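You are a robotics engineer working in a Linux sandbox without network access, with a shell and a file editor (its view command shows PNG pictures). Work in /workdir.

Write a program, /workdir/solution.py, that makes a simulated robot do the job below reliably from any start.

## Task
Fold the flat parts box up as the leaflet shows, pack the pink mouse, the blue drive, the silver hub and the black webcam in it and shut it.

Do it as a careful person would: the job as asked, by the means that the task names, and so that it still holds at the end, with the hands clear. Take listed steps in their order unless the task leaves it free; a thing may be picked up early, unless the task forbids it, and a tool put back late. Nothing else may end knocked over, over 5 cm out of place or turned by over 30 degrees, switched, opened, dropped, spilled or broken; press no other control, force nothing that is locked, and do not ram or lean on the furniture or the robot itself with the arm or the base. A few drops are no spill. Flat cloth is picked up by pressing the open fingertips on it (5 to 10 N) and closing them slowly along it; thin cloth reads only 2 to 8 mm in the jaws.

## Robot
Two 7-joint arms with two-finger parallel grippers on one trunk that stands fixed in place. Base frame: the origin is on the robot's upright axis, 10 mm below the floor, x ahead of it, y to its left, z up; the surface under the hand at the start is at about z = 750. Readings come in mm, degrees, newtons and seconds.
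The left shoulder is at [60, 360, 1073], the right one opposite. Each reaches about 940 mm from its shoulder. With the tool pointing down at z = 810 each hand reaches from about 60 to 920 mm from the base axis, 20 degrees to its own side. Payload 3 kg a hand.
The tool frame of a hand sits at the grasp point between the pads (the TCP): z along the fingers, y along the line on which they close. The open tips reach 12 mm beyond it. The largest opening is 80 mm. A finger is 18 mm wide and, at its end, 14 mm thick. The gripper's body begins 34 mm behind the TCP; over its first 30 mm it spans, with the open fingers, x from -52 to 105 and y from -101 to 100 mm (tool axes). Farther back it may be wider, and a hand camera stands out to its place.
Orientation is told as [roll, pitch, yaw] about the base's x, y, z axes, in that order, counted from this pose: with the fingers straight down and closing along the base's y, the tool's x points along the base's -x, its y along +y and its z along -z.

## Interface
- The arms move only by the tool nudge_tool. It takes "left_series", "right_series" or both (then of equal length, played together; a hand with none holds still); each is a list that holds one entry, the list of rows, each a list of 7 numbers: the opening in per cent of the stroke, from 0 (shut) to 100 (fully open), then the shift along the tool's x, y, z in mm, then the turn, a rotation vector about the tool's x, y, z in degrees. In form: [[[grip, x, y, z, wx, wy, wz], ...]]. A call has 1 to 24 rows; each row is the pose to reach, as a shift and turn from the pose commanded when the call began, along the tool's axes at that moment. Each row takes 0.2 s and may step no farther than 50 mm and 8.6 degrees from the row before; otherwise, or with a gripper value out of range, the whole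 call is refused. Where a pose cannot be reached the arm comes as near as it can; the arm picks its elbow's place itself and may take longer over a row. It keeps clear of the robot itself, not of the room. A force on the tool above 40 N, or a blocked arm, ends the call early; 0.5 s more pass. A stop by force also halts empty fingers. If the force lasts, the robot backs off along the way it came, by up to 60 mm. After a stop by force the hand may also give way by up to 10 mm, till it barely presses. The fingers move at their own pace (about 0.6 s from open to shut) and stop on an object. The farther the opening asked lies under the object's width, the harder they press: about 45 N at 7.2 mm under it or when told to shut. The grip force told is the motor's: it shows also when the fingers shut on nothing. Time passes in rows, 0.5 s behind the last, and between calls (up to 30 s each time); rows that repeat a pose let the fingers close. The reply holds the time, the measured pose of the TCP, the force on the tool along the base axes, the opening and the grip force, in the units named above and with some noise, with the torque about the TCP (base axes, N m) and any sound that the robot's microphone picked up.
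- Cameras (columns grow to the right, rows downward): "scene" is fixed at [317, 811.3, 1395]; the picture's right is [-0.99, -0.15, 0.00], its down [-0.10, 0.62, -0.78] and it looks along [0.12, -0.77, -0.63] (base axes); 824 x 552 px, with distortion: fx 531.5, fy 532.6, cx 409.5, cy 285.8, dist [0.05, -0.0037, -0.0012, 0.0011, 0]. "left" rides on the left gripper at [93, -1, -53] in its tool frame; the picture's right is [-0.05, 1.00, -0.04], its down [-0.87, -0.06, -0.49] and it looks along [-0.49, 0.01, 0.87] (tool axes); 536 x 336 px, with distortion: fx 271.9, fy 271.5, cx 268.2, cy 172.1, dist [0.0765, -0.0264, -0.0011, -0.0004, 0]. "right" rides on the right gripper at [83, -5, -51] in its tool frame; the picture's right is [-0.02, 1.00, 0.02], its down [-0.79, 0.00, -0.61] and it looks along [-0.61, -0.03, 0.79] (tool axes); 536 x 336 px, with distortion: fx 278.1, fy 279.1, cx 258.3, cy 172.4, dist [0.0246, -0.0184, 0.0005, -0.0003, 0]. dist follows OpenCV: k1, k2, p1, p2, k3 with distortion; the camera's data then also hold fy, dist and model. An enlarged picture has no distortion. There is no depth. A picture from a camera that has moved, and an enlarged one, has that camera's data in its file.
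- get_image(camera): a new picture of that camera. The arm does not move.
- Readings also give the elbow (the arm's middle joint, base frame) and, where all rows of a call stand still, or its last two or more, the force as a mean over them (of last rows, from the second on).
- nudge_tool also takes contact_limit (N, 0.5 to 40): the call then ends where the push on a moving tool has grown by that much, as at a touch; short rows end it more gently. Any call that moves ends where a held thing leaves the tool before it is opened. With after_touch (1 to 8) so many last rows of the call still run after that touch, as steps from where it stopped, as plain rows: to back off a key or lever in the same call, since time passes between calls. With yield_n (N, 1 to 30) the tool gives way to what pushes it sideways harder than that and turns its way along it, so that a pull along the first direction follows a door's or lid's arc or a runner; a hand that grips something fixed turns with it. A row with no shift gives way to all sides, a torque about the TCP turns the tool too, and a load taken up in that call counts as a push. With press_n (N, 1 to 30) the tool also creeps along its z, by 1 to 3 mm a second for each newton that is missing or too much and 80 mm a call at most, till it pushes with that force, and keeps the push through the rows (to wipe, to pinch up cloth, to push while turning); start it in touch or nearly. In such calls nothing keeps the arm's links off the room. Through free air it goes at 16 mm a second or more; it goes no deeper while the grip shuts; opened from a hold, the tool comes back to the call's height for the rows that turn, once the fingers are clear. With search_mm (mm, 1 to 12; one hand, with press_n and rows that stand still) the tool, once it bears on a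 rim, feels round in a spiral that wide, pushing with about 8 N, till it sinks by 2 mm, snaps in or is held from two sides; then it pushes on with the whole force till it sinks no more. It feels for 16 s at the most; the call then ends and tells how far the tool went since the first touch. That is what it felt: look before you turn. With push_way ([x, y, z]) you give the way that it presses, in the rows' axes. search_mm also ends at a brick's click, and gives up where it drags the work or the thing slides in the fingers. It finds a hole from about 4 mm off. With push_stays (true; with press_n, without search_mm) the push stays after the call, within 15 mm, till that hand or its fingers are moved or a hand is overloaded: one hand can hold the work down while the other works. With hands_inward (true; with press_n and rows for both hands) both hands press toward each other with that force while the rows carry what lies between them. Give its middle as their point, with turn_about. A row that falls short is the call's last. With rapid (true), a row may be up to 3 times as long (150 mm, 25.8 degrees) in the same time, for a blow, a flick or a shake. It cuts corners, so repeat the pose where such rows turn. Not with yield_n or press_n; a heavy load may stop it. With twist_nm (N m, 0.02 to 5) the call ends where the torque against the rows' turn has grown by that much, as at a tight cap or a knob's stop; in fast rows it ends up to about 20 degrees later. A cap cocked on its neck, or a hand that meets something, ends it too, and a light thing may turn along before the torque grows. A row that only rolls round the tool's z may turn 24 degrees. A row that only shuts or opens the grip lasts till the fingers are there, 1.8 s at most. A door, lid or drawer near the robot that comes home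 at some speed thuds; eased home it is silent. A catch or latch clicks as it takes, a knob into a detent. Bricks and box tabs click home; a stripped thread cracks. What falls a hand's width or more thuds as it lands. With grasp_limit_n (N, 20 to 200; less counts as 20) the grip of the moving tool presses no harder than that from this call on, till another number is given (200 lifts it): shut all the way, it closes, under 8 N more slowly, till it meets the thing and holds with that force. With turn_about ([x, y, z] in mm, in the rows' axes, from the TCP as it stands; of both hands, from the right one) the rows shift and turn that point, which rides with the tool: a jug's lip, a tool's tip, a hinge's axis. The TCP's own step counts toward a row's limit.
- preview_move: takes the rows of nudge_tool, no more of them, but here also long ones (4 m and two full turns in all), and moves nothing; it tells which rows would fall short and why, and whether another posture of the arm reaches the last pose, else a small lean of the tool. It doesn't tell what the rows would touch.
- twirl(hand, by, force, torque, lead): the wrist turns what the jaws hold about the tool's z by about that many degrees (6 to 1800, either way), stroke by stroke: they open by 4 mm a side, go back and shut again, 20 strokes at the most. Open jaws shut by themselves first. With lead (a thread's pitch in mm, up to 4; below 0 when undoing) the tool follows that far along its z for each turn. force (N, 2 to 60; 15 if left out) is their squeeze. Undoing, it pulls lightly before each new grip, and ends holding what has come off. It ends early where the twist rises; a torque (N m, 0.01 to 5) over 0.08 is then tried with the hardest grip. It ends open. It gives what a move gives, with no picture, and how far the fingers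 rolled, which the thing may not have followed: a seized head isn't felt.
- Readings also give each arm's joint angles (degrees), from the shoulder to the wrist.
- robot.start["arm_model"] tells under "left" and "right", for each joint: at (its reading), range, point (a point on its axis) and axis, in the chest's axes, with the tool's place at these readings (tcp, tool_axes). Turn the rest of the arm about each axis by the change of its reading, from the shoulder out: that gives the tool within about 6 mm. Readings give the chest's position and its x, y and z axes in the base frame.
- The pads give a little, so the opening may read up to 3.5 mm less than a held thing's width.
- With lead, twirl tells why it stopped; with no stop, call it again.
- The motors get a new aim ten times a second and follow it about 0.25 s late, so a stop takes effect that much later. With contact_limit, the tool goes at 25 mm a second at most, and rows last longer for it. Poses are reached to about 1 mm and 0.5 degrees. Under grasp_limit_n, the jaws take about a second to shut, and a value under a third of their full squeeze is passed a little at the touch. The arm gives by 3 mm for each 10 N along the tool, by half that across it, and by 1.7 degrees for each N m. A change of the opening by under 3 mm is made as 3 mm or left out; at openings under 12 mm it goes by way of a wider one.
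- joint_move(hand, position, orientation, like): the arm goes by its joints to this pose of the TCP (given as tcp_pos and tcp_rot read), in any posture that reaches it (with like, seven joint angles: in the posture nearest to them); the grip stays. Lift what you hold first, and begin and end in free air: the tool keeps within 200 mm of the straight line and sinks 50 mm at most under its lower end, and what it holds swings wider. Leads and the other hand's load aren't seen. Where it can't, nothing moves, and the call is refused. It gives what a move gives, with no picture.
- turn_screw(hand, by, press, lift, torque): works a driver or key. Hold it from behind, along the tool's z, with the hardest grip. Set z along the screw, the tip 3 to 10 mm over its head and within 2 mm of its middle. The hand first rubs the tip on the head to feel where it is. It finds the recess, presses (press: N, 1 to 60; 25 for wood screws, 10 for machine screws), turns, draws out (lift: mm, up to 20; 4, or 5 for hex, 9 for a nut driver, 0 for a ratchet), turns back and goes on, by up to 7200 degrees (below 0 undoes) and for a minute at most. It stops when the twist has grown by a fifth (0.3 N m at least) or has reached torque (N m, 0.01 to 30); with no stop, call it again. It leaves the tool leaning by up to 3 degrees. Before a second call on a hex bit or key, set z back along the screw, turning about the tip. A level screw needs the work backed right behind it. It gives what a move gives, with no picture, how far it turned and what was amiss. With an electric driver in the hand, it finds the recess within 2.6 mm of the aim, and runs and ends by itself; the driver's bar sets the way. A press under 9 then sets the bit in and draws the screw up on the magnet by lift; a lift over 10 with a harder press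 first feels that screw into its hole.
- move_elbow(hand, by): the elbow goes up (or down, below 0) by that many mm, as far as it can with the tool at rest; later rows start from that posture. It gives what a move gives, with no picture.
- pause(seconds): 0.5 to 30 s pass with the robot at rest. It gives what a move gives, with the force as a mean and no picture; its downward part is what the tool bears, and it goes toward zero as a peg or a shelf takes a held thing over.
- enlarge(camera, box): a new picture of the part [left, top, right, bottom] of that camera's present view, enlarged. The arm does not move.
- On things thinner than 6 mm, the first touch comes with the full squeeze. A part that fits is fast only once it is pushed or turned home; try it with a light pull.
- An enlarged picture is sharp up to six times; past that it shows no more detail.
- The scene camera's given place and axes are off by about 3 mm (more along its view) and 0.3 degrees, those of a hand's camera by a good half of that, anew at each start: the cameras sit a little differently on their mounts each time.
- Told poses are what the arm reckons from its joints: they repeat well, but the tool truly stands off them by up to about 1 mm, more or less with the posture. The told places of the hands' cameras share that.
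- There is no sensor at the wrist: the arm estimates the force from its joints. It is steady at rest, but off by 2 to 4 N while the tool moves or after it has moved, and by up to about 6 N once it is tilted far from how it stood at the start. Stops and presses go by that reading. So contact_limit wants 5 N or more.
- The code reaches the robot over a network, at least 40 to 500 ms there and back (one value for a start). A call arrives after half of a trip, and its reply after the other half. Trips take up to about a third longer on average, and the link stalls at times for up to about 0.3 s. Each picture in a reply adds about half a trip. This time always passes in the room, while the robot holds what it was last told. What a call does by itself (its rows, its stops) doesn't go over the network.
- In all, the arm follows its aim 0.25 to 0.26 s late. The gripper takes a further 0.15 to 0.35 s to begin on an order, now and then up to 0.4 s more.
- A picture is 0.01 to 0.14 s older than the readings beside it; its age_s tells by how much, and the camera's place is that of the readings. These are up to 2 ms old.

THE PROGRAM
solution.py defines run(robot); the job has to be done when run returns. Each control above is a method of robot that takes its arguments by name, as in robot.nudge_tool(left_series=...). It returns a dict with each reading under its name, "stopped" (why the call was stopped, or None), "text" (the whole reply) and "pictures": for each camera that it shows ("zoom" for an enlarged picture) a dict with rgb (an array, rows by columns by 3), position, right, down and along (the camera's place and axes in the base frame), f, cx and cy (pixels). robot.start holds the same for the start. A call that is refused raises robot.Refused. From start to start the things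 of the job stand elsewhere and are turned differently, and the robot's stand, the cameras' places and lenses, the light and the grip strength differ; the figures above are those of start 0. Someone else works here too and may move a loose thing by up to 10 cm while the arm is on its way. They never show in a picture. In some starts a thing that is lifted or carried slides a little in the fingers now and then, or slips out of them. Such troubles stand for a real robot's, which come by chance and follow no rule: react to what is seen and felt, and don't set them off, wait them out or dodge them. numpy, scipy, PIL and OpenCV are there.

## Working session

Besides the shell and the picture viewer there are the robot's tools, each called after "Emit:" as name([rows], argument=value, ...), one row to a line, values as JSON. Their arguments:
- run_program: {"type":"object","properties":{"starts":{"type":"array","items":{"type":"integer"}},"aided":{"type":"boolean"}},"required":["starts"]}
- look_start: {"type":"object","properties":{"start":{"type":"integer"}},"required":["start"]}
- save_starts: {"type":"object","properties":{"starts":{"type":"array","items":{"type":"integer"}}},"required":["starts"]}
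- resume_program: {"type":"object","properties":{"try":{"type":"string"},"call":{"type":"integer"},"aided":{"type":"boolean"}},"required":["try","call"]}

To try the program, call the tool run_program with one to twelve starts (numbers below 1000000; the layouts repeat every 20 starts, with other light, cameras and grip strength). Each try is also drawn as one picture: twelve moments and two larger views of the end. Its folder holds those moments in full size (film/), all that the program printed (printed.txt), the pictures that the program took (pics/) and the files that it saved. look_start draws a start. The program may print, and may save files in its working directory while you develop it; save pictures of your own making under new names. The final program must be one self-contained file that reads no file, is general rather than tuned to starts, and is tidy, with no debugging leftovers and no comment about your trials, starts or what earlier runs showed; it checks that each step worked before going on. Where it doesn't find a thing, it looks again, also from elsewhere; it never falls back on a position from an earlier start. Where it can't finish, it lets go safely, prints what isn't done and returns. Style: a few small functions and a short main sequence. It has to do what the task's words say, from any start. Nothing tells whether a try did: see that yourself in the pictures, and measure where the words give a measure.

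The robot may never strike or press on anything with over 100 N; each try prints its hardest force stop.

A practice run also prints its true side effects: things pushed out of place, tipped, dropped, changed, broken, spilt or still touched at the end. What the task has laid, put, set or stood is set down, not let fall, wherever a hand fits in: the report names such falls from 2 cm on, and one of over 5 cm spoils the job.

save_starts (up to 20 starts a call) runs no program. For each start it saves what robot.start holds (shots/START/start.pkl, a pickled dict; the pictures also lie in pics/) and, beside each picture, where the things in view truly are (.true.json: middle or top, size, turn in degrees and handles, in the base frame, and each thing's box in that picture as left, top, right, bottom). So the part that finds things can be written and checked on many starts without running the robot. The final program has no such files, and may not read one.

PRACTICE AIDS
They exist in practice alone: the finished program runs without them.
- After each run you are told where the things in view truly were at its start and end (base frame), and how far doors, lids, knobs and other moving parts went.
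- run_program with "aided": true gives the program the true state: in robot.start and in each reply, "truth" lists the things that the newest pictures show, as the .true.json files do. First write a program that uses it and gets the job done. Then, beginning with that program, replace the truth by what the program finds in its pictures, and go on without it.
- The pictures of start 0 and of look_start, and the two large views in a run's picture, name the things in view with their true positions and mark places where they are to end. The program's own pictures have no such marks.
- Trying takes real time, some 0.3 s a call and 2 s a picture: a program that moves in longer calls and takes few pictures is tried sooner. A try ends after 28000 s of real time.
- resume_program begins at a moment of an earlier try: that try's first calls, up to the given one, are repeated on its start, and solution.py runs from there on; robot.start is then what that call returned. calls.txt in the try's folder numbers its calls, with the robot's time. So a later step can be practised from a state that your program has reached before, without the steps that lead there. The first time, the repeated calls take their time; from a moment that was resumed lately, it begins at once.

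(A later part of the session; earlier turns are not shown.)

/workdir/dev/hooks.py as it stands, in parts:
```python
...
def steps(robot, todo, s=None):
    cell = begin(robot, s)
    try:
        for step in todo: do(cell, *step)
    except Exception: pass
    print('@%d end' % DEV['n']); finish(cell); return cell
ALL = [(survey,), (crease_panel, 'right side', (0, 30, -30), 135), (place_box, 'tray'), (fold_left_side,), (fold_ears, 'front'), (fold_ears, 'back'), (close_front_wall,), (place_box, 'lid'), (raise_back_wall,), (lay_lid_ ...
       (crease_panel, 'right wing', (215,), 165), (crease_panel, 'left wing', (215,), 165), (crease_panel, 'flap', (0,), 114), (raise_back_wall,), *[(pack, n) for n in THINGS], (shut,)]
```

```bash
cd /workdir && cat src/60_crease.py src/62_tray.py
```

```text
# ---------------------------------------------------------------- creasing a flat panel

ROLL, LEVEL, GRIP_STEP = 26.0, -2.0, 3.1


def sprung(angle):
    """About where a crease comes to rest after it was bent to that angle."""
    return 0.59 * (angle - 12)


class Crease:
    """Poses of a hand that folds a panel: one fingertip, the anchor, stands on the card inside
    the crease and the hand rolls about it, while the other finger takes the panel's edge along."""

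    def __init__(self, name, station, flip, angle):
        panel = PANELS[name]
        self.outward, self.flip, self.out = panel.outward, flip, heading(panel.outward)
        self.width = np.max(np.array(panel.outline) @ self.out[:2]) - panel.hinge
        reach, self.edge_height, _ = heading(angle) * self.width
        self.inset = min(FINGER + OPEN - reach - 4, 1.25 * self.width)
        self.wide = self.inset - FINGER + reach + 4
        self.anchor = self.out * (panel.hinge - self.inset) + np.abs(self.out[[1, 0, 2]]) * station

    def pose(self, roll, gap, height=1):
        cos, sin, _ = heading(roll) * (FINGER + gap / 2)
        R = tool(self.outward + self.flip, -roll, self.outward)
        return tips(self.anchor + self.out * cos + UP * (height + sin), R, gap)

    def edge_gap(self, roll, on_pad):
        """The opening that reaches the panel's edge, which lies that high on the pad."""
        cos, sin, _ = heading(roll + LEVEL) * self.inset
        return cos + np.sqrt(max(self.width ** 2 - (sin + on_pad) ** 2, 200)) - FINGER

    def bending_gap(self, angle):
        """The opening at which the rolled hand has bent the panel over to that angle."""
        offset = self.inset * heading(angle)[1] + CARD / 2 * (1 + heading(angle)[0])
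        return offset / heading(angle - ROLL - LEVEL)[1] - FINGER


def anchored(arm, poses, force, rows=2):
    """Go through the poses, a few at a time, with the anchor pressed down."""
    for first in range(0, len(poses), rows):
        arm.press(-UP, force, *poses[first:first + rows], push_stays=True, grasp_limit_n=20)


def roll_edge(arm, crease, first_roll, last_roll, squeeze, force):
    """Set the anchor down, pinch the panel's edge by that many mm and roll it up."""
    arm.move(crease.pose(first_roll, crease.wide), step=3)
    first_force = force if first_roll == LEVEL else 13
    anchored(arm, [arm.aim] * 5, first_force, 5)
    while arm.read("grip_force") < 3 and arm.aim.gap > crease.wide - 10:
        gap = arm.aim.gap - GRIP_STEP
        anchored(arm, [arm.aim._replace(gap=gap), crease.pose(first_roll, gap)], first_force)
    anchored(arm, [arm.aim] * 3, force, 3)
    on_pad = max(0, crease.edge_height - CARD - (crease.wide + 9) * heading(first_roll)[1])
    offset = arm.measured().gap - crease.edge_gap(first_roll, on_pad)
    poses, aim = [], arm.aim.gap
    for roll in np.arange(last_roll, first_roll + 1, -2.5)[::-1]:
        gap = crease.edge_gap(roll, on_pad) + offset
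        aim -= GRIP_STEP * max(0, np.ceil((aim - gap + squeeze) / GRIP_STEP))
        poses.append(crease.pose(roll, gap)._replace(gap=aim))
    anchored(arm, poses, force)


def lift_off(arm, crease, roll):
    """Ease the pinch, take the load off the anchor and open."""
    anchored(arm, [arm.aim._replace(gap=max(arm.aim.gap, arm.measured().gap))], 15)
    arm.move(crease.pose(roll, arm.aim.gap, 11), step=5)
    arm.move(crease.pose(roll, OPEN, 14), step=6)


def bend_over(arm, crease, angle):
    """Shut the rolled hand till the panel is bent to that angle, and open it the same way."""
    gap = arm.aim.gap
    while arm.measured().gap > crease.bending_gap(angle) + 1.5 and gap > 4:
        gap -= GRIP_STEP
        anchored(arm, [crease.pose(ROLL, gap + 2)._replace(gap=gap)] * 2, 16)
    anchored(arm, [crease.pose(ROLL, wider) for wider in np.arange(gap + 6, 66, 4)], 12, 4)


def crease_panel(cell, name, stations, angle):
    """Raise a flat panel in a few pinches, then bend it over to that angle."""
    def ways():
        for station, flip in product(stations, (90, -90)):
            crease = Crease(name, station, flip, 0)
            poses = [crease.pose(LEVEL, crease.wide), crease.pose(ROLL, 40)]
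            yield Way(cell.left, poses, [standing_edges({**cell.angles, name: 0})], (station, flip))

    for _ in range(9):
        arm, _, _, how = approach(cell, list(ways()), name)
        rest = cell.angles[name]
        if rest > sprung(angle) - 14:
            return
        crease = Crease(name, *how, rest)
        first_roll = LEVEL if rest < 8 else max((crease.edge_height - 18) / 1.55, 0.5)
        descend(cell, arm, crease.pose(first_roll, crease.wide, 9))
        if rest < 8:
            roll_edge(arm, crease, first_roll, 20, 6, 28)
            lift_off(arm, crease, 20)
        else:
            roll_edge(arm, crease, first_roll, ROLL, 3, 22)
            if rest > 28:
                bend_over(arm, crease, angle)
            lift_off(arm, crease, ROLL)
        cell.angles[name] = sprung(45 if rest < 8 else angle if rest > 28 else 78)
    raise Trouble(f"the {name} does not stay up")


# ---------------------------------------------------------------- making the tray

# For each work: a good x, y and yaw of the box, and places of a wrist (arm, x, y) with the least
# and the greatest distance that they may have from its shoulder.
WORK = {
    "tray": (vec(530, 150, -2), [("left", -140, 90, 300, 750), ("left", 100, -180, 300, 770),
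                                 ("right", 150, -90, 300, 800), ("right", -110, -30, 300, 750)]),
    "lid": (vec(540, 150, -14), [("left", -100, 215, 335, 750), ("left", 100, -170, 300, 760),
                                 ("left", 100, 215, 300, 760), ("right", 0, -70, 300, 750)]),
}


def sign_of(name):
    """1 for a panel on the right, -1 for one on the left."""
    return np.sign(PANELS[name].outline[0][0])


def tipped(name, angle):
    """The floor's frame when it is tipped up about that panel's crease."""
    panel = PANELS[name]
    frame = swung(heading(panel.outward) * panel.hinge + UP * CARD / 2, heading(panel.outward + 90), angle)
    return Frame(frame.origin + UP * angle / 27, R=frame.R)


def side_grip(name, y, camera, lean):
    """The pose that holds a side upright by its faces, leaning along it."""
    return tips(vec(PANELS[name].hinge * sign_of(name), y, 26), tool(camera, lean, 90), 0)


def take_hold(cell, way):
    """Grip the standing card at the way's first pose."""
    descend(cell, way.arm, way.poses[0]._replace(gap=32 if cell.angles["inner wall"] else 66))
    way.arm.grip(0, grasp_limit_n=200)
    return way


def let_go(cell, arm):
    arm.grip(max(arm.aim.gap, 32))
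    rise(cell, arm)


def work_place(cell, work):
    """A place for the box that is on the table, clear of the rest, and in reach for that work."""
    box, outline, things = cell.box, edges(cell.angles, 25), thing_points(cell)[:, :2]
    support = vec((-128, -82, 0), (-128, 82, 0), (-80, 280, 0))
    elbow_room = along([(205, -130, 0), (205, 250, 0), (120, 340, 0)], 30)
    liked, needs = WORK[work]
    shoulders = vec(*[getattr(cell, need[0]).shoulder for need in needs])
    *wrists, nearest, farthest = vec(*[need[1:] for need in needs]).T

    def from_things(frame):
        return cdist(frame.to_base(outline)[:, :2], things).min()

    def cost(shift):
        frame = box.moved(*shift)
        away = norm((frame.to_base(np.column_stack([*wrists, nearest * 0])) - shoulders)[:, :2])
        lacking = vec(-cell.table.to_local(frame.to_base(support))[:, 0].min(),
                      -leaflet_distance(cell, frame.to_base(elbow_room)).min(),
                      np.maximum(nearest - away, away - farthest).max(), 28 - from_things(frame),
                      8 - min(from_things(box.moved(*shift * t)) for t in (0.3, 0.65)))
        return (norm((vec(*frame.origin[:2], frame.yaw) - liked) * (1, 0.6, 4))
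                + lacking.clip(0) @ (8, 8, 5, 12, 30))

    best = min(vec(*product(range(-120, 121, 20), range(-120, 161, 20), range(-66, 25, 6))), key=cost)
    return box.moved(*min(best + vec(*product((-7, 0, 7), (-7, 0, 7), (-2, 0, 2))), key=cost))


def place_box(cell, work):
    """Slide the box by its right side to where the hands can do that work."""
    goal, card, ways = work_place(cell, work), standing_edges(cell.angles), []
    stages = [Frame(cell.box.to_local(goal.origin) * t + UP * z, (goal.yaw - cell.box.yaw) * t)
              for t, z in ((0, 0), (0, 2), (0.33, 2), (0.67, 2), (1, 2), (1, 0))]
    for y, camera in product((45, 0), (90, -90)):
        grip = side_grip("right side", y, camera, 0)
        ways.append(Way(cell.left, [stage.place(grip) for stage in stages],
                        [stage.to_base(card) for stage in stages]))
    arm, poses, *_ = take_hold(cell, approach(cell, ways))
    arm.move(*poses, step=12)
    cell.box = Frame(cell.box.to_base(stages[-1].origin), cell.box.yaw + stages[-1].yaw)
    let_go(cell, arm)


def lift_left_side(cell):
    """The left hand tips the blank up, so that the right one gets a finger under its left side."""
    def bending(camera, y, angle, gap, by=(0, 0, 0)):
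        R = tool(camera, 90 - max(angle, 50), 180)
        edge = folded("left side", {"left side": angle}, [(-146.5, y, 0 if gap else CARD / 2)])[0]
        return up.place(tips(edge + by + min(12 + angle / 8, 18) * R[:, 2], R, gap, 180))

    up = tipped("lid", 14)
    stages = [(0, 36, (-18, 0, -4)), (0, 36, (-2, 0, -2)), (15, 26), (30, 14),
              (45, 0), (60, 0), (80, 0), (100, 0), (80, 0), (60, 0)]
    ways = [Way(cell.right, [bending(*how, *stage) for stage in stages])
            for how in product((-90, 90), (-45, -62))]
    grips = [side_grip("right side", 55, *how)
             for how in product((90, -90), (10, 0, 20))]
    holder, holds, *_ = take_hold(cell, approach(
        cell, [Way(cell.left, [grip, up.place(grip)]) for grip in grips],
        helper=[hovering(cell, pose) for pose in ways[1].poses]))
    holder.move(holds[1], step=12)
    arm, poses, *_ = reach(cell, ways, alone=False)
    descend(cell, arm, poses[0])
    arm.move(*poses[1:5], step=6, settle=2, grasp_limit_n=45)
    arm.move(*poses[5:], step=6)
    cell.angles["left side"] = sprung(100)
    arm.grip(36)
    arm.back_off(-35 * arm.aim.R[:, 2])
    arm.move(upright(hovering(cell, arm.aim)))
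    holder.move(holds[0], step=12)


def flatten_left_side(cell):
    """Sweep the left side over and press it down, so that it springs back to upright."""
    def sweeping(camera, angle):
        edge = folded("left side", {"left side": angle}, [(-143, -30, 0)])[0]
        return tips(edge - 8 * X, tool(camera), 40)

    ways = [Way(cell.right, [sweeping(camera, angle) for angle in range(30, 141, 10)])
            for camera in (180, 0)]
    arm, poses, *_ = reach(cell, ways, alone=False)
    descend(cell, arm, poses[0])
    arm.move(*poses, step=8)
    way = vec(0.37, 0, -0.93)
    for _ in range(6):
        arm.press(way, 29, settle=9)
        if tip_of(arm.measured())[2] < 19.5:
            break
        arm.move(shifted(arm.aim, -6 * way), step=4)
    arm.back_off(-20 * way, -35 * way)
    cell.angles.update({"left side": 90, "left front ear": -35, "left back ear": -35})


def fold_left_side(cell):
    lift_left_side(cell)
    flatten_left_side(cell)
    let_go(cell, cell.right)
    let_go(cell, cell.left)


def ways_to_sweep(cell, arm, name):
    """Ways to push an ear round till it nearly lies on its side; it springs back to square."""
    def pushing(lean, camera, angle):
        spot = sign_of(name) * 124, heading(PANELS[name].outward)[1] * 116, -11 if camera % 180 else -8
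        return tips(folded(name, {PANELS[name].parent: 90, name: angle}, [spot])[0], tool(camera, *lean), 0)

    away, angles = -90 * arm.sign, np.linspace(min(cell.angles[name], 40) - 28, 170, 20)
    angles = [*angles, *angles[angles > 65][::-1]]
    leans = (0, 0), (14, away), (20, away - 45), (20, away + 45)
    return [Way(arm, [pushing(*how, angle) for angle in angles]) for how in product(leans, (away, 180, 0))]


def fold_ears(cell, end):
    """One hand holds a side upright while the other one folds the ears at the far end."""
    holder, side = (cell.left, "right side") if end == "front" else (cell.right, "left side")
    arm, ears = cell.other(holder), (f"right {end} ear", f"left {end} ear")
    sweeps = [ways_to_sweep(cell, arm, name) for name in ears]
    grips = [side_grip(side, 48 * arm.sign, camera * arm.sign, lean * arm.sign)
             for camera, lean in product((90, -90), (30, 15))]
    take_hold(cell, approach(cell, [Way(holder, [grip]) for grip in grips],
                             helper=[pose for ways in sweeps for pose in ways[0].poses[::3]]))
    for name, ways in zip(ears, sweeps):
        poses = reach(cell, ways, alone=False).poses
        descend(cell, arm, poses[0])
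        arm.move(*poses, step=10)
        cell.angles[name] = 90
    let_go(cell, arm)
    let_go(cell, holder)


def tip_tray(cell, name, y, leans, angles, helper=()):
    """Fold a wall against the table by tipping the floor up and back. The hand keeps its hold."""
    ways = []
    for angle, lean, camera in product(angles, leans, (90, -90)):
        grip, stages = side_grip("right side", y, camera, lean), np.linspace(0, angle, 8)
        poses = [tipped(name, stage).place(grip) for stage in stages]
        card = [tipped(name, stage).to_base(edges({**cell.angles, name: stage})) for stage in stages]
        ways.append(Way(cell.left, poses + poses[::-1], card + card[::-1], angle))
    arm, poses, _, angle = take_hold(cell, approach(cell, ways, helper=helper))
    arm.move(*poses)
    cell.angles[name] = sprung(angle - 10)


def over_wall(camera, y, z, lean, gap, side=None):
    return tips(vec(-20, y, z), tool(camera, lean, -90), gap, side)


def rolling(camera, rest):
    """Poses that push the front wall up with the back of one finger, bend the inner wall over
    the ears with it, and bring both fingers down astride the double wall."""
    def pushing(wall, top, lean=25, gap=44):
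        R = tool(camera, lean, -90)
        edge, face = folded("inner wall", {"front wall": wall, "wall top": top}, [(-20, -175, 0), (-20, -165, 0)])
        return tips(edge + 10 * R[:, 2] if wall < 65 else face, R, gap + 2 * FINGER, 90)._replace(gap=gap)

    pushes = [pushing(*stage) for stage in (
        (rest, 0, 15, 16), (max(rest, 48), 0, 22, 30), (62, 2), (75, 4), (88, 10), (90, 35), (90, 60))]
    astride = [over_wall(camera, *stage) for stage in (
        (-90, 35, 25, 33, -90), (-84, 32, 15, 30, -90), (-84, 28, 0, 26, -90), (-70, 16, 0, 28), (-70, 7, -10, 28))]
    return [shifted(pushes[0], -14 * Y), *pushes, *astride]


def roll_front_wall(cell):
    """Roll the inner wall over the ears, and pinch and rock it till its tabs are in their slots."""
    card = [standing_edges({**cell.angles, "front wall": 0})]
    arm, poses, _, camera = reach(cell, [Way(cell.right, rolling(camera, cell.angles["front wall"]), card, camera)
                                         for camera in (0, 180)], alone=False)
    descend(cell, arm, poses[0])
    for pose in poses[1:]:
        arm.move(pose, step=5, grasp_limit_n=200)
    arm.move(over_wall(camera, -73, 7, -10, 0), step=4, settle=3)
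    for lean in range(-6, 15, 4):
        arm.move(over_wall(camera, -83.5 + arm.measured().gap / 2, 8, lean, 0), step=4, settle=2)
    for lean in (0, -8, 0):
        arm.move(over_wall(camera, -78, 8, lean, 0), step=4, settle=2)
    cell.angles.update({"front wall": 90, "wall top": 90, "inner wall": 90, "right side": 90})
    if not 5 < arm.measured().gap < 13:
        raise Trouble("the inner wall does not go home")


def close_front_wall(cell):
    tip_tray(cell, "front wall", 48, (33, 22, 10), (80, 70, 60), helper=rolling(0, 30)[-3:])
    roll_front_wall(cell)
    let_go(cell, cell.right)
    let_go(cell, cell.left)
    arm, (top,), *_ = approach(cell, [Way(cell.right, [tips(vec(0, -77, 50), tool(camera), OPEN)])
                                      for camera in (-90, 90)])
    descend(cell, arm, top)
    arm.move(shifted(top, -3 * UP), step=3)
    arm.press(-UP, 25, settle=12)
    rise(cell, arm)


def raise_back_wall(cell):
    tip_tray(cell, "back wall", -20, (-40, -25), (90, 80))
    cell.angles["back wall"] = 29
    let_go(cell, cell.left)


def lay_lid_down(cell):
    """Press the lid flat on the table while the tray is held."""
    holder, *_ = take_hold(cell, approach(
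        cell, [Way(cell.right, [tips(vec(0, -78, 24), tool(camera), 0)]) for camera in (0, 180)], "back wall"))
    points = [folded("lid", {"back wall": angle}, [(0, 215, 4)])[0]
              for angle in np.linspace(cell.angles["back wall"] + 8, 0, 6)]
    arm, poses, *_ = reach(cell, [Way(cell.left, [tips(point, tool(camera), 60) for point in points],
                                      [standing_edges({**cell.angles, "back wall": 0})])
                                  for camera in (90, -90)], alone=False)
    descend(cell, arm, poses[0])
    arm.move(*poses, step=10, settle=2)
    rise(cell, arm)
    cell.angles["back wall"] = 0
    let_go(cell, holder)
```

```bash
cd /workdir && cat src/70_pack.py src/80_shut.py dev/hooks.py dev/mk.sh dev/dry.py
```

```text
# ---------------------------------------------------------------- packing

GRIP_HEIGHT, CARRY_HEIGHT = 4.0, 70.0


def ways_to_pack(cell, name):
    """Ways to take the thing by its long sides and carry it low to its place in the box."""
    kind, thing = THINGS[name], cell.things[name]
    start, yaw = cell.box.to_local(thing.origin), thing.yaw - cell.box.yaw
    least = (kind.place.yaw - yaw + 90) % 180 - 90
    for off, slack, swing, arm, camera in product(
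            (0, 14, -14), (22, 13), (least, least - 180 * np.sign(least)), cell.arms[::-1], (0, 180)):
        grip = tips(vec(off, 0, GRIP_HEIGHT), tool(camera), kind.size[1])
        stages = [Frame((*(start + t * (kind.place.origin - start))[:2], CARRY_HEIGHT), yaw + t * swing)
                  for t in np.linspace(0, 1, 7)]
        poses = [stage.place(grip) for stage in stages]
        first = shifted(poses[0], -UP * CARRY_HEIGHT)._replace(gap=grip.gap + slack)
        yield Way(arm, [first, *poses], how=(off, slack, swing, camera))


def pack(cell, name):
    way = reach(cell, list(ways_to_pack(cell, name)), touching=name)
    arm, (grip, *carried), *_ = way
    descend(cell, arm, grip)
    arm.grip(0, grasp_limit_n=25)
    arm.move(*[pose._replace(gap=0) for pose in carried])
    arm.move(shifted(arm.aim, UP * (CARD + 0.5 - CARRY_HEIGHT)), step=5)
    arm.grip(arm.measured().gap + 6)
    cell.things[name] = Frame(cell.box.to_base(THINGS[name].place.origin), cell.box.yaw + THINGS[name].place.yaw)
    rise(cell, arm)


# ---------------------------------------------------------------- shutting

def behind_lid(wall, lid, y=215):
    """The pose of the left hand that pushes the lid at these crease angles."""
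    R = tool(90, 20, 90)
    return tips(folded("lid", {"back wall": wall, "lid": lid}, [(0, y, -9)])[0] + 8 * R[:, 2], R, 70)


def before_box(y, z, lean=22):
    return tips(vec(0, y, z), tool(-90, lean, -90), OPEN)


def before_flap(lid, flap):
    """The pose of the right hand that holds the flap's edge at these crease angles."""
    _, y, z = folded("flap", {"back wall": 90, "lid": lid, "flap": flap}, [(0, 315.5, 0)])[0]
    return before_box(y - 3, z - 14)


def swing_lid_over(cell):
    """The right hand holds the box down while the left one pushes the lid half shut."""
    left, right = cell.arms
    approach(cell, [Way(right, [before_box(-71, 52, 30)])], "back wall", "lid", "flap")
    descend(cell, right, before_box(-71, 52, 30))
    right.press(-UP, 18, settle=8, push_stays=True)
    rest = cell.angles["back wall"], cell.angles["lid"]
    stages = [(*rest, 268), (50, 3, 268), (70, 6, 270), (89, 12, 270), (90, 30, 270), (90, 40, 249),
              (90, 48, 232), (90, 56, 215)]
    poses = [behind_lid(*stage) for stage in stages if sum(stage[:2]) >= sum(rest)]
    poses.insert(0, shifted(poses[0], 40 * Y))
    reach(cell, [Way(left, poses, [standing_edges({})])], alone=False)
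    descend(cell, left, poses[0])
    left.move(*poses[:-2], step=12)
    right.back_off(10 * UP, -40 * Y)
    left.move(*poses[-2:], step=8)


def tuck_flap(cell):
    """The right hand guides the flap in behind the front wall while the left one shuts the lid."""
    left, right = cell.arms
    first = before_flap(56, cell.angles["flap"])
    right.move(shifted(first, -30 * Y), first, step=15)
    right.move(*[before_flap(56, flap) for flap in (80, 95, 110)], step=5)
    for lid in (60, 64, 68):
        right.move(before_flap(min(lid, 66), 108), step=5)
        left.move(behind_lid(90, lid), step=5)
    right.move(before_box(-76, 56), step=8)
    left.move(*[behind_lid(90, lid) for lid in (72, 76, 82)], step=4)
    right.back_off(-40 * Y)
    left.move(behind_lid(90, 88), step=4)
    left.press(-UP, 15, settle=9)
    cell.angles = dict.fromkeys(PANELS, 90.0)
    rise(cell, left, 200)


def shut(cell):
    swing_lid_over(cell)
    tuck_flap(cell)
    for arm in cell.arms:
        stand_by(cell, arm)




# ======== DEV HOOKS
import time, pickle, sys, base64, traceback
np.set_printoptions(precision=1, suppress=True, linewidth=200)
POSES = [[423.97, 130.31, 751.02, -8.95], [618.24, 71.6, 736.02, 11.14], [616.38, 100.02, 738.02, 20.69], [506.12, 78.28, 739.98, 25.6], [687.78, 200.65, 740.02, -8.08], [512.08, 244.99, 739.02, -12.55], [587.06, 217.77, 747.02, -11.31], [434.83, 171.62, 732.98, 5.88], [522.71, 68.17, 739.98, -1.97], [434.19, 261.43, 732.98, 20.97], [521.03, 247.81, 749.02, 30.6], [572.91, 190.04, 733.02, 10.08], [390.74, 218.93, 739.98, 2.77], [525.82, 209.43, 735.98, -0.24], [458.38, 160.1, 744.98, -7.91], [582.83, 199.81, 747.98, 55.73], [560.26, 221.81, 745.98, 35.67], [518.16, 16.38, 740.02, -22.67], [488.86, 289.36, 748.98, 3.17], [488.97, 233.15, 746.02, -5.04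]]
MODEL = {'left': {'at': [11.08, 16.79, 4.71, 109.25, -1.67, 54.0, 16.64], 'range': [[-164.0, 164.0], [-99.0, 99.0], [-164.0, 164.0], [6.0, 174.0], [-164.0, 164.0], [-33.0, 179.0], [-209.0, 119.0]], 'point': [[60.0, 360.0, 0.0], [60.0, 360.0, 0.0], [149.6, 342.4, 302.5], [225.5, 320.7, 278.8], [570.5, 220.5, 119.9], [570.5, 220.5, 119.9], [654.8, 195.3, 12.9]], 'axis': [[0.0, 0.0, -1.0], [0.1922, 0.9813, 0.0], [-0.2836, 0.0555, -0.9573], [0.2688, 0.9629, -0.0237], [-0.7755, 0.231, 0.5875], [0.2854, 0.9584, -0.0001], [-0.0002, 0.0002, 1.0]], 'slides': [False, False, False, False, False, False, False], 'tcp': [654.9, 195.3, -87.1], 'tool_axes': [[-1.0, -0.001, -0.0002], [-0.001, 1.0, -0.0002], [0.0002, -0.0002, -1.0]]}, 'right': {'at': [4.9, -21.08, 5.04, 151.6, 2.4, 49.42, 8.04], 'range': [[-164.0, 164.0], [-99.0, 99.0], [-164.0, 164.0], [6.0, 174.0], [-164.0, 164.0], [-33.0, 179.0], [-209.0, 119.0]], 'point': [[60.0, -360.0, 0.0], [60.0, -360.0, 0.0], [-53.2, -369.7, 294.9], [22.5, -355.9, 324.4], [363.9, -304.2, 137.3], [363.9, -304.2, 137.3], [451.1, -291.8, 30.3]], 'axis': [[0.0, 0.0, 1.0], [-0.0854, 0.9963, 0.0], [-0.3583, -0.0307, 0.9331], [-0.1668, 0.9855, -0.0316], [0.7521, 0.1064, -0.6504], [-0.1399, 0.9902, 0.0002], [0.0, 0.0002, -1.0]], 'slides': [False, False, False, False, False, False, False], 'tcp': [451.1, -291.8, -69.7], 'tool_axes': [[-1.0, -0.0001, 0.0], [-0.0001, 1.0, 0.0002], [0.0, 0.0002, -1.0]]}}
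DEV = {'T': {}, 'fresh': set(), 'n': 0, 'log': [], 'data': [], 'shown': {}, 'stops': [], 'states': {}, 'cheat': True, 'peak': {}, 'errs': []}
def short(n): return ''.join(w[0] for w in n.split())
def dlog(*a): DEV['log'].append(' '.join(map(str, a)))
class Spy:
    def __init__(s, robot):
        s.r = robot; s.Refused = robot.Refused; s.start = dict(robot.start); s.note(robot.start)
        if 'arm_model' not in s.start or 'left' not in s.start['pictures']:
            s.start = s.pause(seconds=0.5); s.start['arm_model'] = MODEL
            s.start['pictures'] = {c: s.get_image(camera=c)['pictures'][c] for c in ('left', 'right', 'scene')}
    def note(s, r):
        if r.get('truth'): DEV['fresh'] = set()
        for t in r.get('truth') or []:
            n = t['name'].replace('flat parts box ', '').replace('lid wing', 'wing').replace('lid flap', 'flap'); DEV['T'][n] = t; DEV['fresh'].add(n)
            if 'now' in t: DEV['peak'][n] = max(DEV['peak'].get(n, 0), t['now'])
        return r
    def __getattr__(s, k):
        def call(**kw):
            DEV['n'] += 1
            r = DEV['last'] = s.note(getattr(s.r, k)(**kw))
            cell = DEV.get('cell')
            if cell and k in ('nudge_tool', 'joint_move'):
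                f = sys._getframe(1)
                while f.f_code.co_name in ('move', 'press', 'grip', 'back_off', 'anchored', 'jump', 'travel'): f = f.f_back
                arm = cell.left if 'left_series' in kw or kw.get('hand') == 'left' else cell.right
                cell.reply = r; m = arm.measured()
                dlog('#%d' % DEV['n'], f.f_code.co_name[:9], arm.name[0], '%.0f,%.0f,%.0f' % tuple(tip_of(m)), 'ln%.0f' % np.degrees(np.arccos(min(1, -m.R[2, 2]))), 'F%.0f,%.0f,%.0f' % tuple(arm.force()), 'g%.1f:%.0fN' % (m.gap, arm.read('grip_force')), state())
                for l in r['text'].split('\n'):
                    if l.startswith(('sound', 'stopped')) or 'out of reach' in l:
                        l = l.replace('the force on the tool passed its limit at ', '').split('(the readings')[0].split('; the comm')[0][:110]; dlog('   !!', l)
                        if 'left the tool' not in l: DEV['stops'].append('#%d %s %s' % (DEV['n'], f.f_code.co_name[:9], l.split('): ')[-1][:40]))
            return r
        return call
def state(all=False):
    T = DEV['T']; b = T.get('flat parts box')
    if not b: return ''
    B = DEV['cell'].box; d = B.to_local(b['centre']); a = (b['yaw'] - B.yaw + 180) % 360 - 180; out = []
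    if norm(d[:2]) > 1.5 or abs(a) > 0.7: out.append(f"box{d[0]:+.0f},{d[1]:+.0f},{a:+.1f}")
    if b['tilt']: out.append(f"TILT{b['tilt']}")
    for n, t in sorted(T.items()):
        if 'now' in t and (all and abs(t['now']) > 2 or abs(t['now'] - DEV['shown'].get(n, 0)) > 1.5): out.append(f"{short(n)}={t['now']:.0f}"); DEV['shown'][n] = t['now']
    return ' '.join(out)
def true_box():
    b = DEV['T']['flat parts box']; return Frame((*b['centre'][:2], DEV['cell'].box.origin[2]), b['yaw'])
def true_angles(): return {n: t['now'] for n, t in DEV['T'].items() if 'now' in t}
_view_init = View.__init__
def view_init(self, arm):
    _view_init(self, arm); c = arm.cell; pic = dict(DEV['last']['pictures'][arm.name]); pic['rgb'] = cv2.imencode('.png', pic['rgb'])[1]
    f = sys._getframe(1); tag = f.f_code.co_name, DEV.get('step'), f.f_locals.get('loose') or f.f_locals.get('name')
    DEV['data'].append(dict(n=DEV['n'], tag=tag, arm=arm.name, pic=pic, reply={k: v for k, v in c.reply.items() if k not in ('pictures', 'truth', 'text')}, state=dump(c), T=dict(DEV['T']), fresh=set(DEV['fresh'])))
View.__init__ = view_init
_look = look
def look(cell, arm, *loose):
    if DEV['cheat'] and DEV['T']: cell.angles.update({n: a for n, a in true_angles().items() if n in loose})
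    out = _look(cell, arm, *loose)
    if DEV['T']:
        t = true_box(); e = norm(t.to_base(arm.aim.p * (1, 1, 0)) - cell.box.to_base(arm.aim.p * (1, 1, 0))); A = true_angles()
        DEV['errs'].append('%.0f' % e + ('' if out else '!') + ''.join('%s%+.0f' % (short(n), cell.angles[n] - A[n]) for n in loose if abs(cell.angles[n] - A.get(n, 0)) > 4))
    dlog('#%d' % DEV['n'], 'LOOK', out, {short(n): round(float(cell.angles[n])) for n in loose}, state()); return out
_reach = reach
def reach(cell, ways, alone=True, touching=None, helper=()):
    try:
        way = _reach(cell, ways, alone, touching, helper); dlog('   way', [w is way for w in ways].index(True), 'of', len(ways)); return way
    except Trouble as e:
        if 'room' in str(e): why(cell, ways[:6], alone, touching)
        raise
def why(cell, ways, alone=True, touching=None):
    things = cell.box.to_local(thing_points(cell, but=touching)); none = np.zeros((0, 3))
    for way in ways:
        arm, poses = way[:2]; o = cell.other(arm); others = o.solve([parking(cell, o)])[0]
        h = hovering(cell, poses[0]); path = [upright(h) if alone else h, h] + poses; out = []; cards = way.card or [standing_edges(cell.angles)]
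        for sw in SWIVELS[:3]:
            q, sp = arm.solve(path, sw); k = np.argmin(sp); low, high = arm.model['range'].T
            r0, r1 = room(cell, arm, q, others), room(cell, arm, q, others if alone else o.joints())
            c = np.array(list(map(arm.clearance, poses, q[2:], cycle(cards), cycle([none])))); t = min(map(arm.clearance, poses, q[2:], cycle([none]), cycle([things])))
            out.append('j%d@%d:%.0f rm@%d:%.0f ot@%d:%.0f cd@%d:%.0f' % (1 + np.argmin(np.minimum(q[k] - np.maximum(low, (-180, -180, -180, 35, -180, -180, -360)), high - q[k])), k, sp[k], r0.argmin(), r0.min(), r1.argmin(), r1.min(), c.argmin() + 2, min(c.min(), 99)))
        dlog('  why', arm.name[0], ' | '.join(out), 'dq%.0f th%.0f' % (np.abs(np.diff(q, axis=0)).max(), min(t, 99)))
def dump(c):
    fr = lambda f: f and (f.origin.tolist(), float(f.yaw))
    return dict(table=fr(c.table), box=fr(c.box), leaflet=fr(c.leaflet), angles={k: float(v) for k, v in c.angles.items()}, things={k: fr(f) for k, f in c.things.items()}, arms=[(a.mount.tolist(), None if a.white is None else a.white.tolist(), float(a.commanded.gap)) for a in c.arms])
def restore(c, s):
    c.box, c.leaflet, c.angles, c.things = Frame(*s['box']), s['leaflet'] and Frame(*s['leaflet']), dict(s['angles']), {k: Frame(*f) for k, f in s['things'].items()}
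    c.table = s.get('table') and Frame(*s['table'])
    for a, (m, w, g) in zip(c.arms, s['arms']): a.mount, a.white, a.commanded = np.array(m), w and np.array(w), a.commanded._replace(gap=g)
def begin(robot, s=None):
    if s: DEV['n'] = s['n']; DEV['T'].update(s.get('T', {}))
    cell = Cell(Spy(robot)); DEV['cell'] = cell
    if s: restore(cell, s)
    return cell
def snap(cell, at=(0, -40, 30), half=190):
    c = cell.robot.start['pictures']['scene']; d = cell.box.to_base(at) - c['position']; z = d @ c['along']
    u, v, h = c['cx'] + c['f'] * (d @ c['right']) / z, c['cy'] + c['f'] * (d @ c['down']) / z, c['f'] * half / z
    H, W = c['rgb'].shape[:2]
    cell.robot.enlarge(camera='scene', box=[int(max(0, u - h)), int(max(0, v - .7 * h)), int(min(W - 1, u + h)), int(min(H - 1, v + .7 * h))])
def do(cell, step, *a):
    name = DEV['step'] = step.__name__[:12] + ''.join(' ' + short(x) for x in a[:1]); dlog('=====', name); n0 = DEV['n']; before = true_angles()
    DEV['states'][n0] = dict(dump(cell), n=n0, T={k: {'now': v} for k, v in before.items()})
    try: step(cell, *a); res = ''
    except BaseException as e:
        res = 'FAIL ' + (str(e)[:70] if isinstance(e, Trouble) else traceback.format_exc()[-500:]); dlog(res); raise
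    finally:
        A = true_angles()
        print(f'@{n0}', name, *[f"{short(n)}={v:.0f}" for n, v in sorted(A.items()) if abs(v - before.get(n, 0)) > 3], 'e' + ','.join(DEV['errs']) if DEV['errs'] else '', *DEV['stops'], res); DEV['stops'] = []; DEV['errs'] = []
def finish(cell):
    DEV['states'][DEV['n']] = dict(dump(cell), n=DEV['n'], T={k: {'now': v} for k, v in true_angles().items()})
    open('log.txt', 'w').write('\n'.join(DEV['log']) + '\n'); pickle.dump((DEV['data'], DEV['states']), open('data.pkl', 'wb'))
def steps(robot, todo, s=None):
    cell = begin(robot, s)
    try:
        for step in todo: do(cell, *step)
    except Exception: pass
    print('@%d end' % DEV['n']); finish(cell); return cell
ALL = [(survey,), (crease_panel, 'right side', (0, 30, -30), 135), (place_box, 'tray'), (fold_left_side,), (fold_ears, 'front'), (fold_ears, 'back'), (close_front_wall,), (place_box, 'lid'), (raise_back_wall,), (lay_lid_down,),
       (crease_panel, 'right wing', (215,), 165), (crease_panel, 'left wing', (215,), 165), (crease_panel, 'flap', (0,), 114), (raise_back_wall,), *[(pack, n) for n in THINGS], (shut,)]
#!/bin/bash
cat /workdir/src/*.py /workdir/dev/hooks.py - > /workdir/solution.py
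exec(open('/workdir/dev/fake.py').read())
V=int(sys.argv[2]) if len(sys.argv)>2 else 0
def one(n):
    F=Fake(n); c=F.cell; out=[]
    for st in ALL[1:]:
        out+=dry(F,[st],V)
        if st[0] is place_box: out.append('(%.0f %.0f %.0f)'%(*c.box.origin[:2],c.box.yaw))
    return n,out
import multiprocessing as mp
for n,o in mp.get_context('fork').Pool(1 if V else 2).imap(one,eval(sys.argv[1])): print(n,*o,flush=True)
```

```bash
cd /workdir && cat dev/fake.py dev/vis.py dev/mont.py
```

```text
exec(open('/workdir/dev/vis.py').read())
LAY=pickle.load(open('/workdir/dev/layouts.pkl','rb'))
class Fake:
    class Refused(Exception): pass
    def __init__(s,n,rows=True):
        s.start=start_of(n); s.r={k:v for k,v in s.start.items() if k not in('pictures','truth')}; s.cell=c=Cell(s); restore(c,LAY[n]); s.rows=rows; s.worst=(99,'')
        DEV['cell']=c; c.reply=s.r
        for a in c.arms: p=parking(c,a); s.put(a,c.box.place(p),a.solve([p])[0][0]); a.sync()
    def put(s,a,pose,q,text=''):
        n=a.name; s.r.update({n+'_tcp_pos':pose.p,n+'_tcp_rot':Rotation.from_matrix(pose.R@TOOL_DOWN).as_euler('xyz',degrees=True),n+'_finger_gap':max(pose.gap,8),n+'_joint angles':q,n+'_grip_force':10,n+'_contact_force':(0,0,10),'stopped':None,'text':text}); return s.r
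    def joint_move(s,hand,position,orientation,like):
        a=getattr(s.cell,hand); return s.put(a,Pose(vec(*position),Rotation.from_euler('xyz',orientation,degrees=True).as_matrix()@TOOL_DOWN,a.commanded.gap),vec(*like))
    def nudge_tool(s,left_series=None,right_series=None,**kw):
        a=s.cell.left if left_series else s.cell.right; rows=vec(*(left_series or right_series)[0]); p0,R0,_=s.cell.box.place(a.measured()); q=a.joints()[None]; low,high=a.model['range'].T; Q=[]; bad=''
        for r in rows[::-1][::2][::-1]:
            p,R=p0+R0@r[1:4],R0@turn(r[4:],1)
            for _ in range(6):
                pts,ax,at,now=a.links(q); e=np.hstack([(p-at)/300,np.cross(now,R[None],axis=1).sum(2)/2])[0]
                if norm(e)<.004: break
                J=np.dstack([np.cross(ax,at-pts)/300,ax])[:,0].T*((q[0]>low)&(q[0]<high)|(_==0)); q=np.clip(q+np.degrees(J.T@np.linalg.solve(J@J.T+1e-3*np.eye(6),e)),low,high)
            if norm(e)>.02: bad='out of reach'
            Q.append(q[0])
        m=room(s.cell,a,vec(*Q),s.cell.other(a).joints()).min()
        if m<s.worst[0]:
            f=sys._getframe(1)
            while f.f_code.co_name in ('move','press','grip','back_off','anchored'): f=f.f_back
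            s.worst=(m,f.f_code.co_name)
        return s.put(a,Pose(p,R,r[0]*.8),q[0],bad)
def look(cell,arm,*loose): return True
def dry(F,todo,verbose=False):
    c=F.cell; out=[]
    for step,*a in todo:
        F.worst=(99,''); DEV['log']=[]; name=short(step.__name__.replace('_',' '))+''.join(':'+short(x) for x in a[:1])
        try: step(c,*a)
        except Trouble as e:
            tb=[f.name for f in traceback.extract_tb(e.__traceback__)]; out.append(f"{name}/{[t for t in tb if t not in('reach','approach','travel','check','move','stand_by')][-1][:7]}!{str(e).split()[-1]}")
            if verbose: print(out[-1],*[l for l in DEV['log'] if 'why' in l][:verbose],sep='\n',flush=True)
            for arm in c.arms: p=parking(c,arm); F.put(arm,c.box.place(p),arm.solve([p])[0][0]); arm.sync()
            c.angles.update(AFTER.get(name,{}))
        else:
            if F.worst[0]<-8: out.append(f"{name}/{F.worst[1][:7]}{F.worst[0]:.0f}")
    return out
AFTER={'cp:rs':{'right side':70},'fls':{'left side':90,'left front ear':-35,'left back ear':-35},'fe:f':{'left front ear':90,'right front ear':90},'fe:b':{'left back ear':90,'right back ear':90},'cfw':{'front wall':90,'wall top':90,'inner wall':90,'right side':90},'rbw':{'back wall':29},'lld':{'back wall':0},'cp:rw':{'right wing':90},'cp:lw':{'left wing':90},'cp:f':{'flap':60}}
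import pickle, glob, time, sys, json
src=''.join(open(f).read() for f in sorted(glob.glob('/workdir/src/*.py')))+open('/workdir/dev/hooks.py').read()
open('/tmp/vis_all.py','w').write(src); exec(compile(src,'/tmp/vis_all.py','exec'))
View.__init__=_view_init
class PicRobot:
    def __init__(s,start): s.start=start
    def get_image(s,camera): return {'pictures':{camera:s.pic}}
def start_of(n): return pickle.load(open(f'/workdir/shots/{n%20}/start.pkl','rb'))
_S0=start_of(0)
def view_of(d):
    """Cell and view of one saved picture."""
    cell=DEV['cell']=Cell(PicRobot(_S0)); cell.reply=d['reply']; restore(cell,d['state']); arm=getattr(cell,d['arm'])
    for a in cell.arms: a.sync()
    cell.robot.pic=pic=dict(d['pic'],rgb=cv2.imdecode(d['pic']['rgb'],1)); v=View(arm); v.rgb=cv2.undistort(pic['rgb'],v.K,np.float32(pic['dist'])); DEV['T']=d['T']
    return cell,v
def data(pattern):
    for f in sorted(glob.glob(f'/workdir/runs/{pattern}/data.pkl')):
        for d in pickle.load(open(f,'rb'))[0]: yield f.split('/')[-2].replace('_start','/'),d
def show(items,cols=3,name='m',scale=1):
    ims=[]
    for v,pts,*txt in items:
        im=np.clip(v.rgb[...,::-1]*1.4,0,255).astype(np.uint8).copy(); im[v.seen==0]//=2
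        for u in v.project(pts):
            if np.abs(u).max()<2000: cv2.circle(im,tuple(np.int32(np.round(u))),1,(0,0,255),-1)
        if txt: cv2.putText(im,txt[0],(4,22),0,.7,(255,0,0),2)
        ims.append(cv2.resize(im,None,fx=scale,fy=scale,interpolation=cv2.INTER_AREA))
    while len(ims)%cols: ims.append(ims[0]*0)
    cv2.imwrite(f'/workdir/pics/{name}.png',np.vstack([np.hstack(ims[i:i+cols]) for i in range(0,len(ims),cols)]))
#!/usr/bin/env python3
"""mont.py [run] [cols] [width] [first] [last]: montage of a run's pictures -> pics/m.png"""
import sys,glob,cv2,numpy as np,os
a=sys.argv[1:]
runs=sorted(glob.glob('/workdir/runs/*'),key=lambda d:int(os.path.basename(d).split('_')[0]))
d=runs[-1] if not a or a[0]=='-' else [r for r in runs if int(os.path.basename(r).split('_')[0])==int(a[0])][0]
cols=int(a[1]) if len(a)>1 else 3; w=int(a[2]) if len(a)>2 else 500
fs=sorted(f for f in glob.glob(d+'/pics/*.png') if not os.path.basename(f).startswith('000'))
if len(a)>3 and ',' in a[3]: fs=[fs[int(i)] for i in a[3].split(',') if i]
else: fs=fs[int(a[3]) if len(a)>3 else 0:int(a[4]) if len(a)>4 else None]
ims=[]
for f in fs:
    im=cv2.imread(f); im=cv2.resize(im,(w,w*2//3),interpolation=cv2.INTER_AREA)
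    im=np.clip(im*min(2.5,200/np.percentile(im,95)),0,255).astype('u1')
    cv2.putText(im,os.path.basename(f)[:-4],(3,14),0,.5,(0,255,255)); ims.append(im)
while len(ims)%cols: ims.append(ims[0]*0)
cv2.imwrite('/workdir/pics/m.png',np.vstack([np.hstack(ims[i:i+cols]) for i in range(0,len(ims),cols)])); print(d,len(fs))
```

```bash
cd /workdir && dev/mk.sh <<'E'
def run(robot): steps(robot, ALL)
E
python3 -c "import solution"
```

```text
(no output)
```

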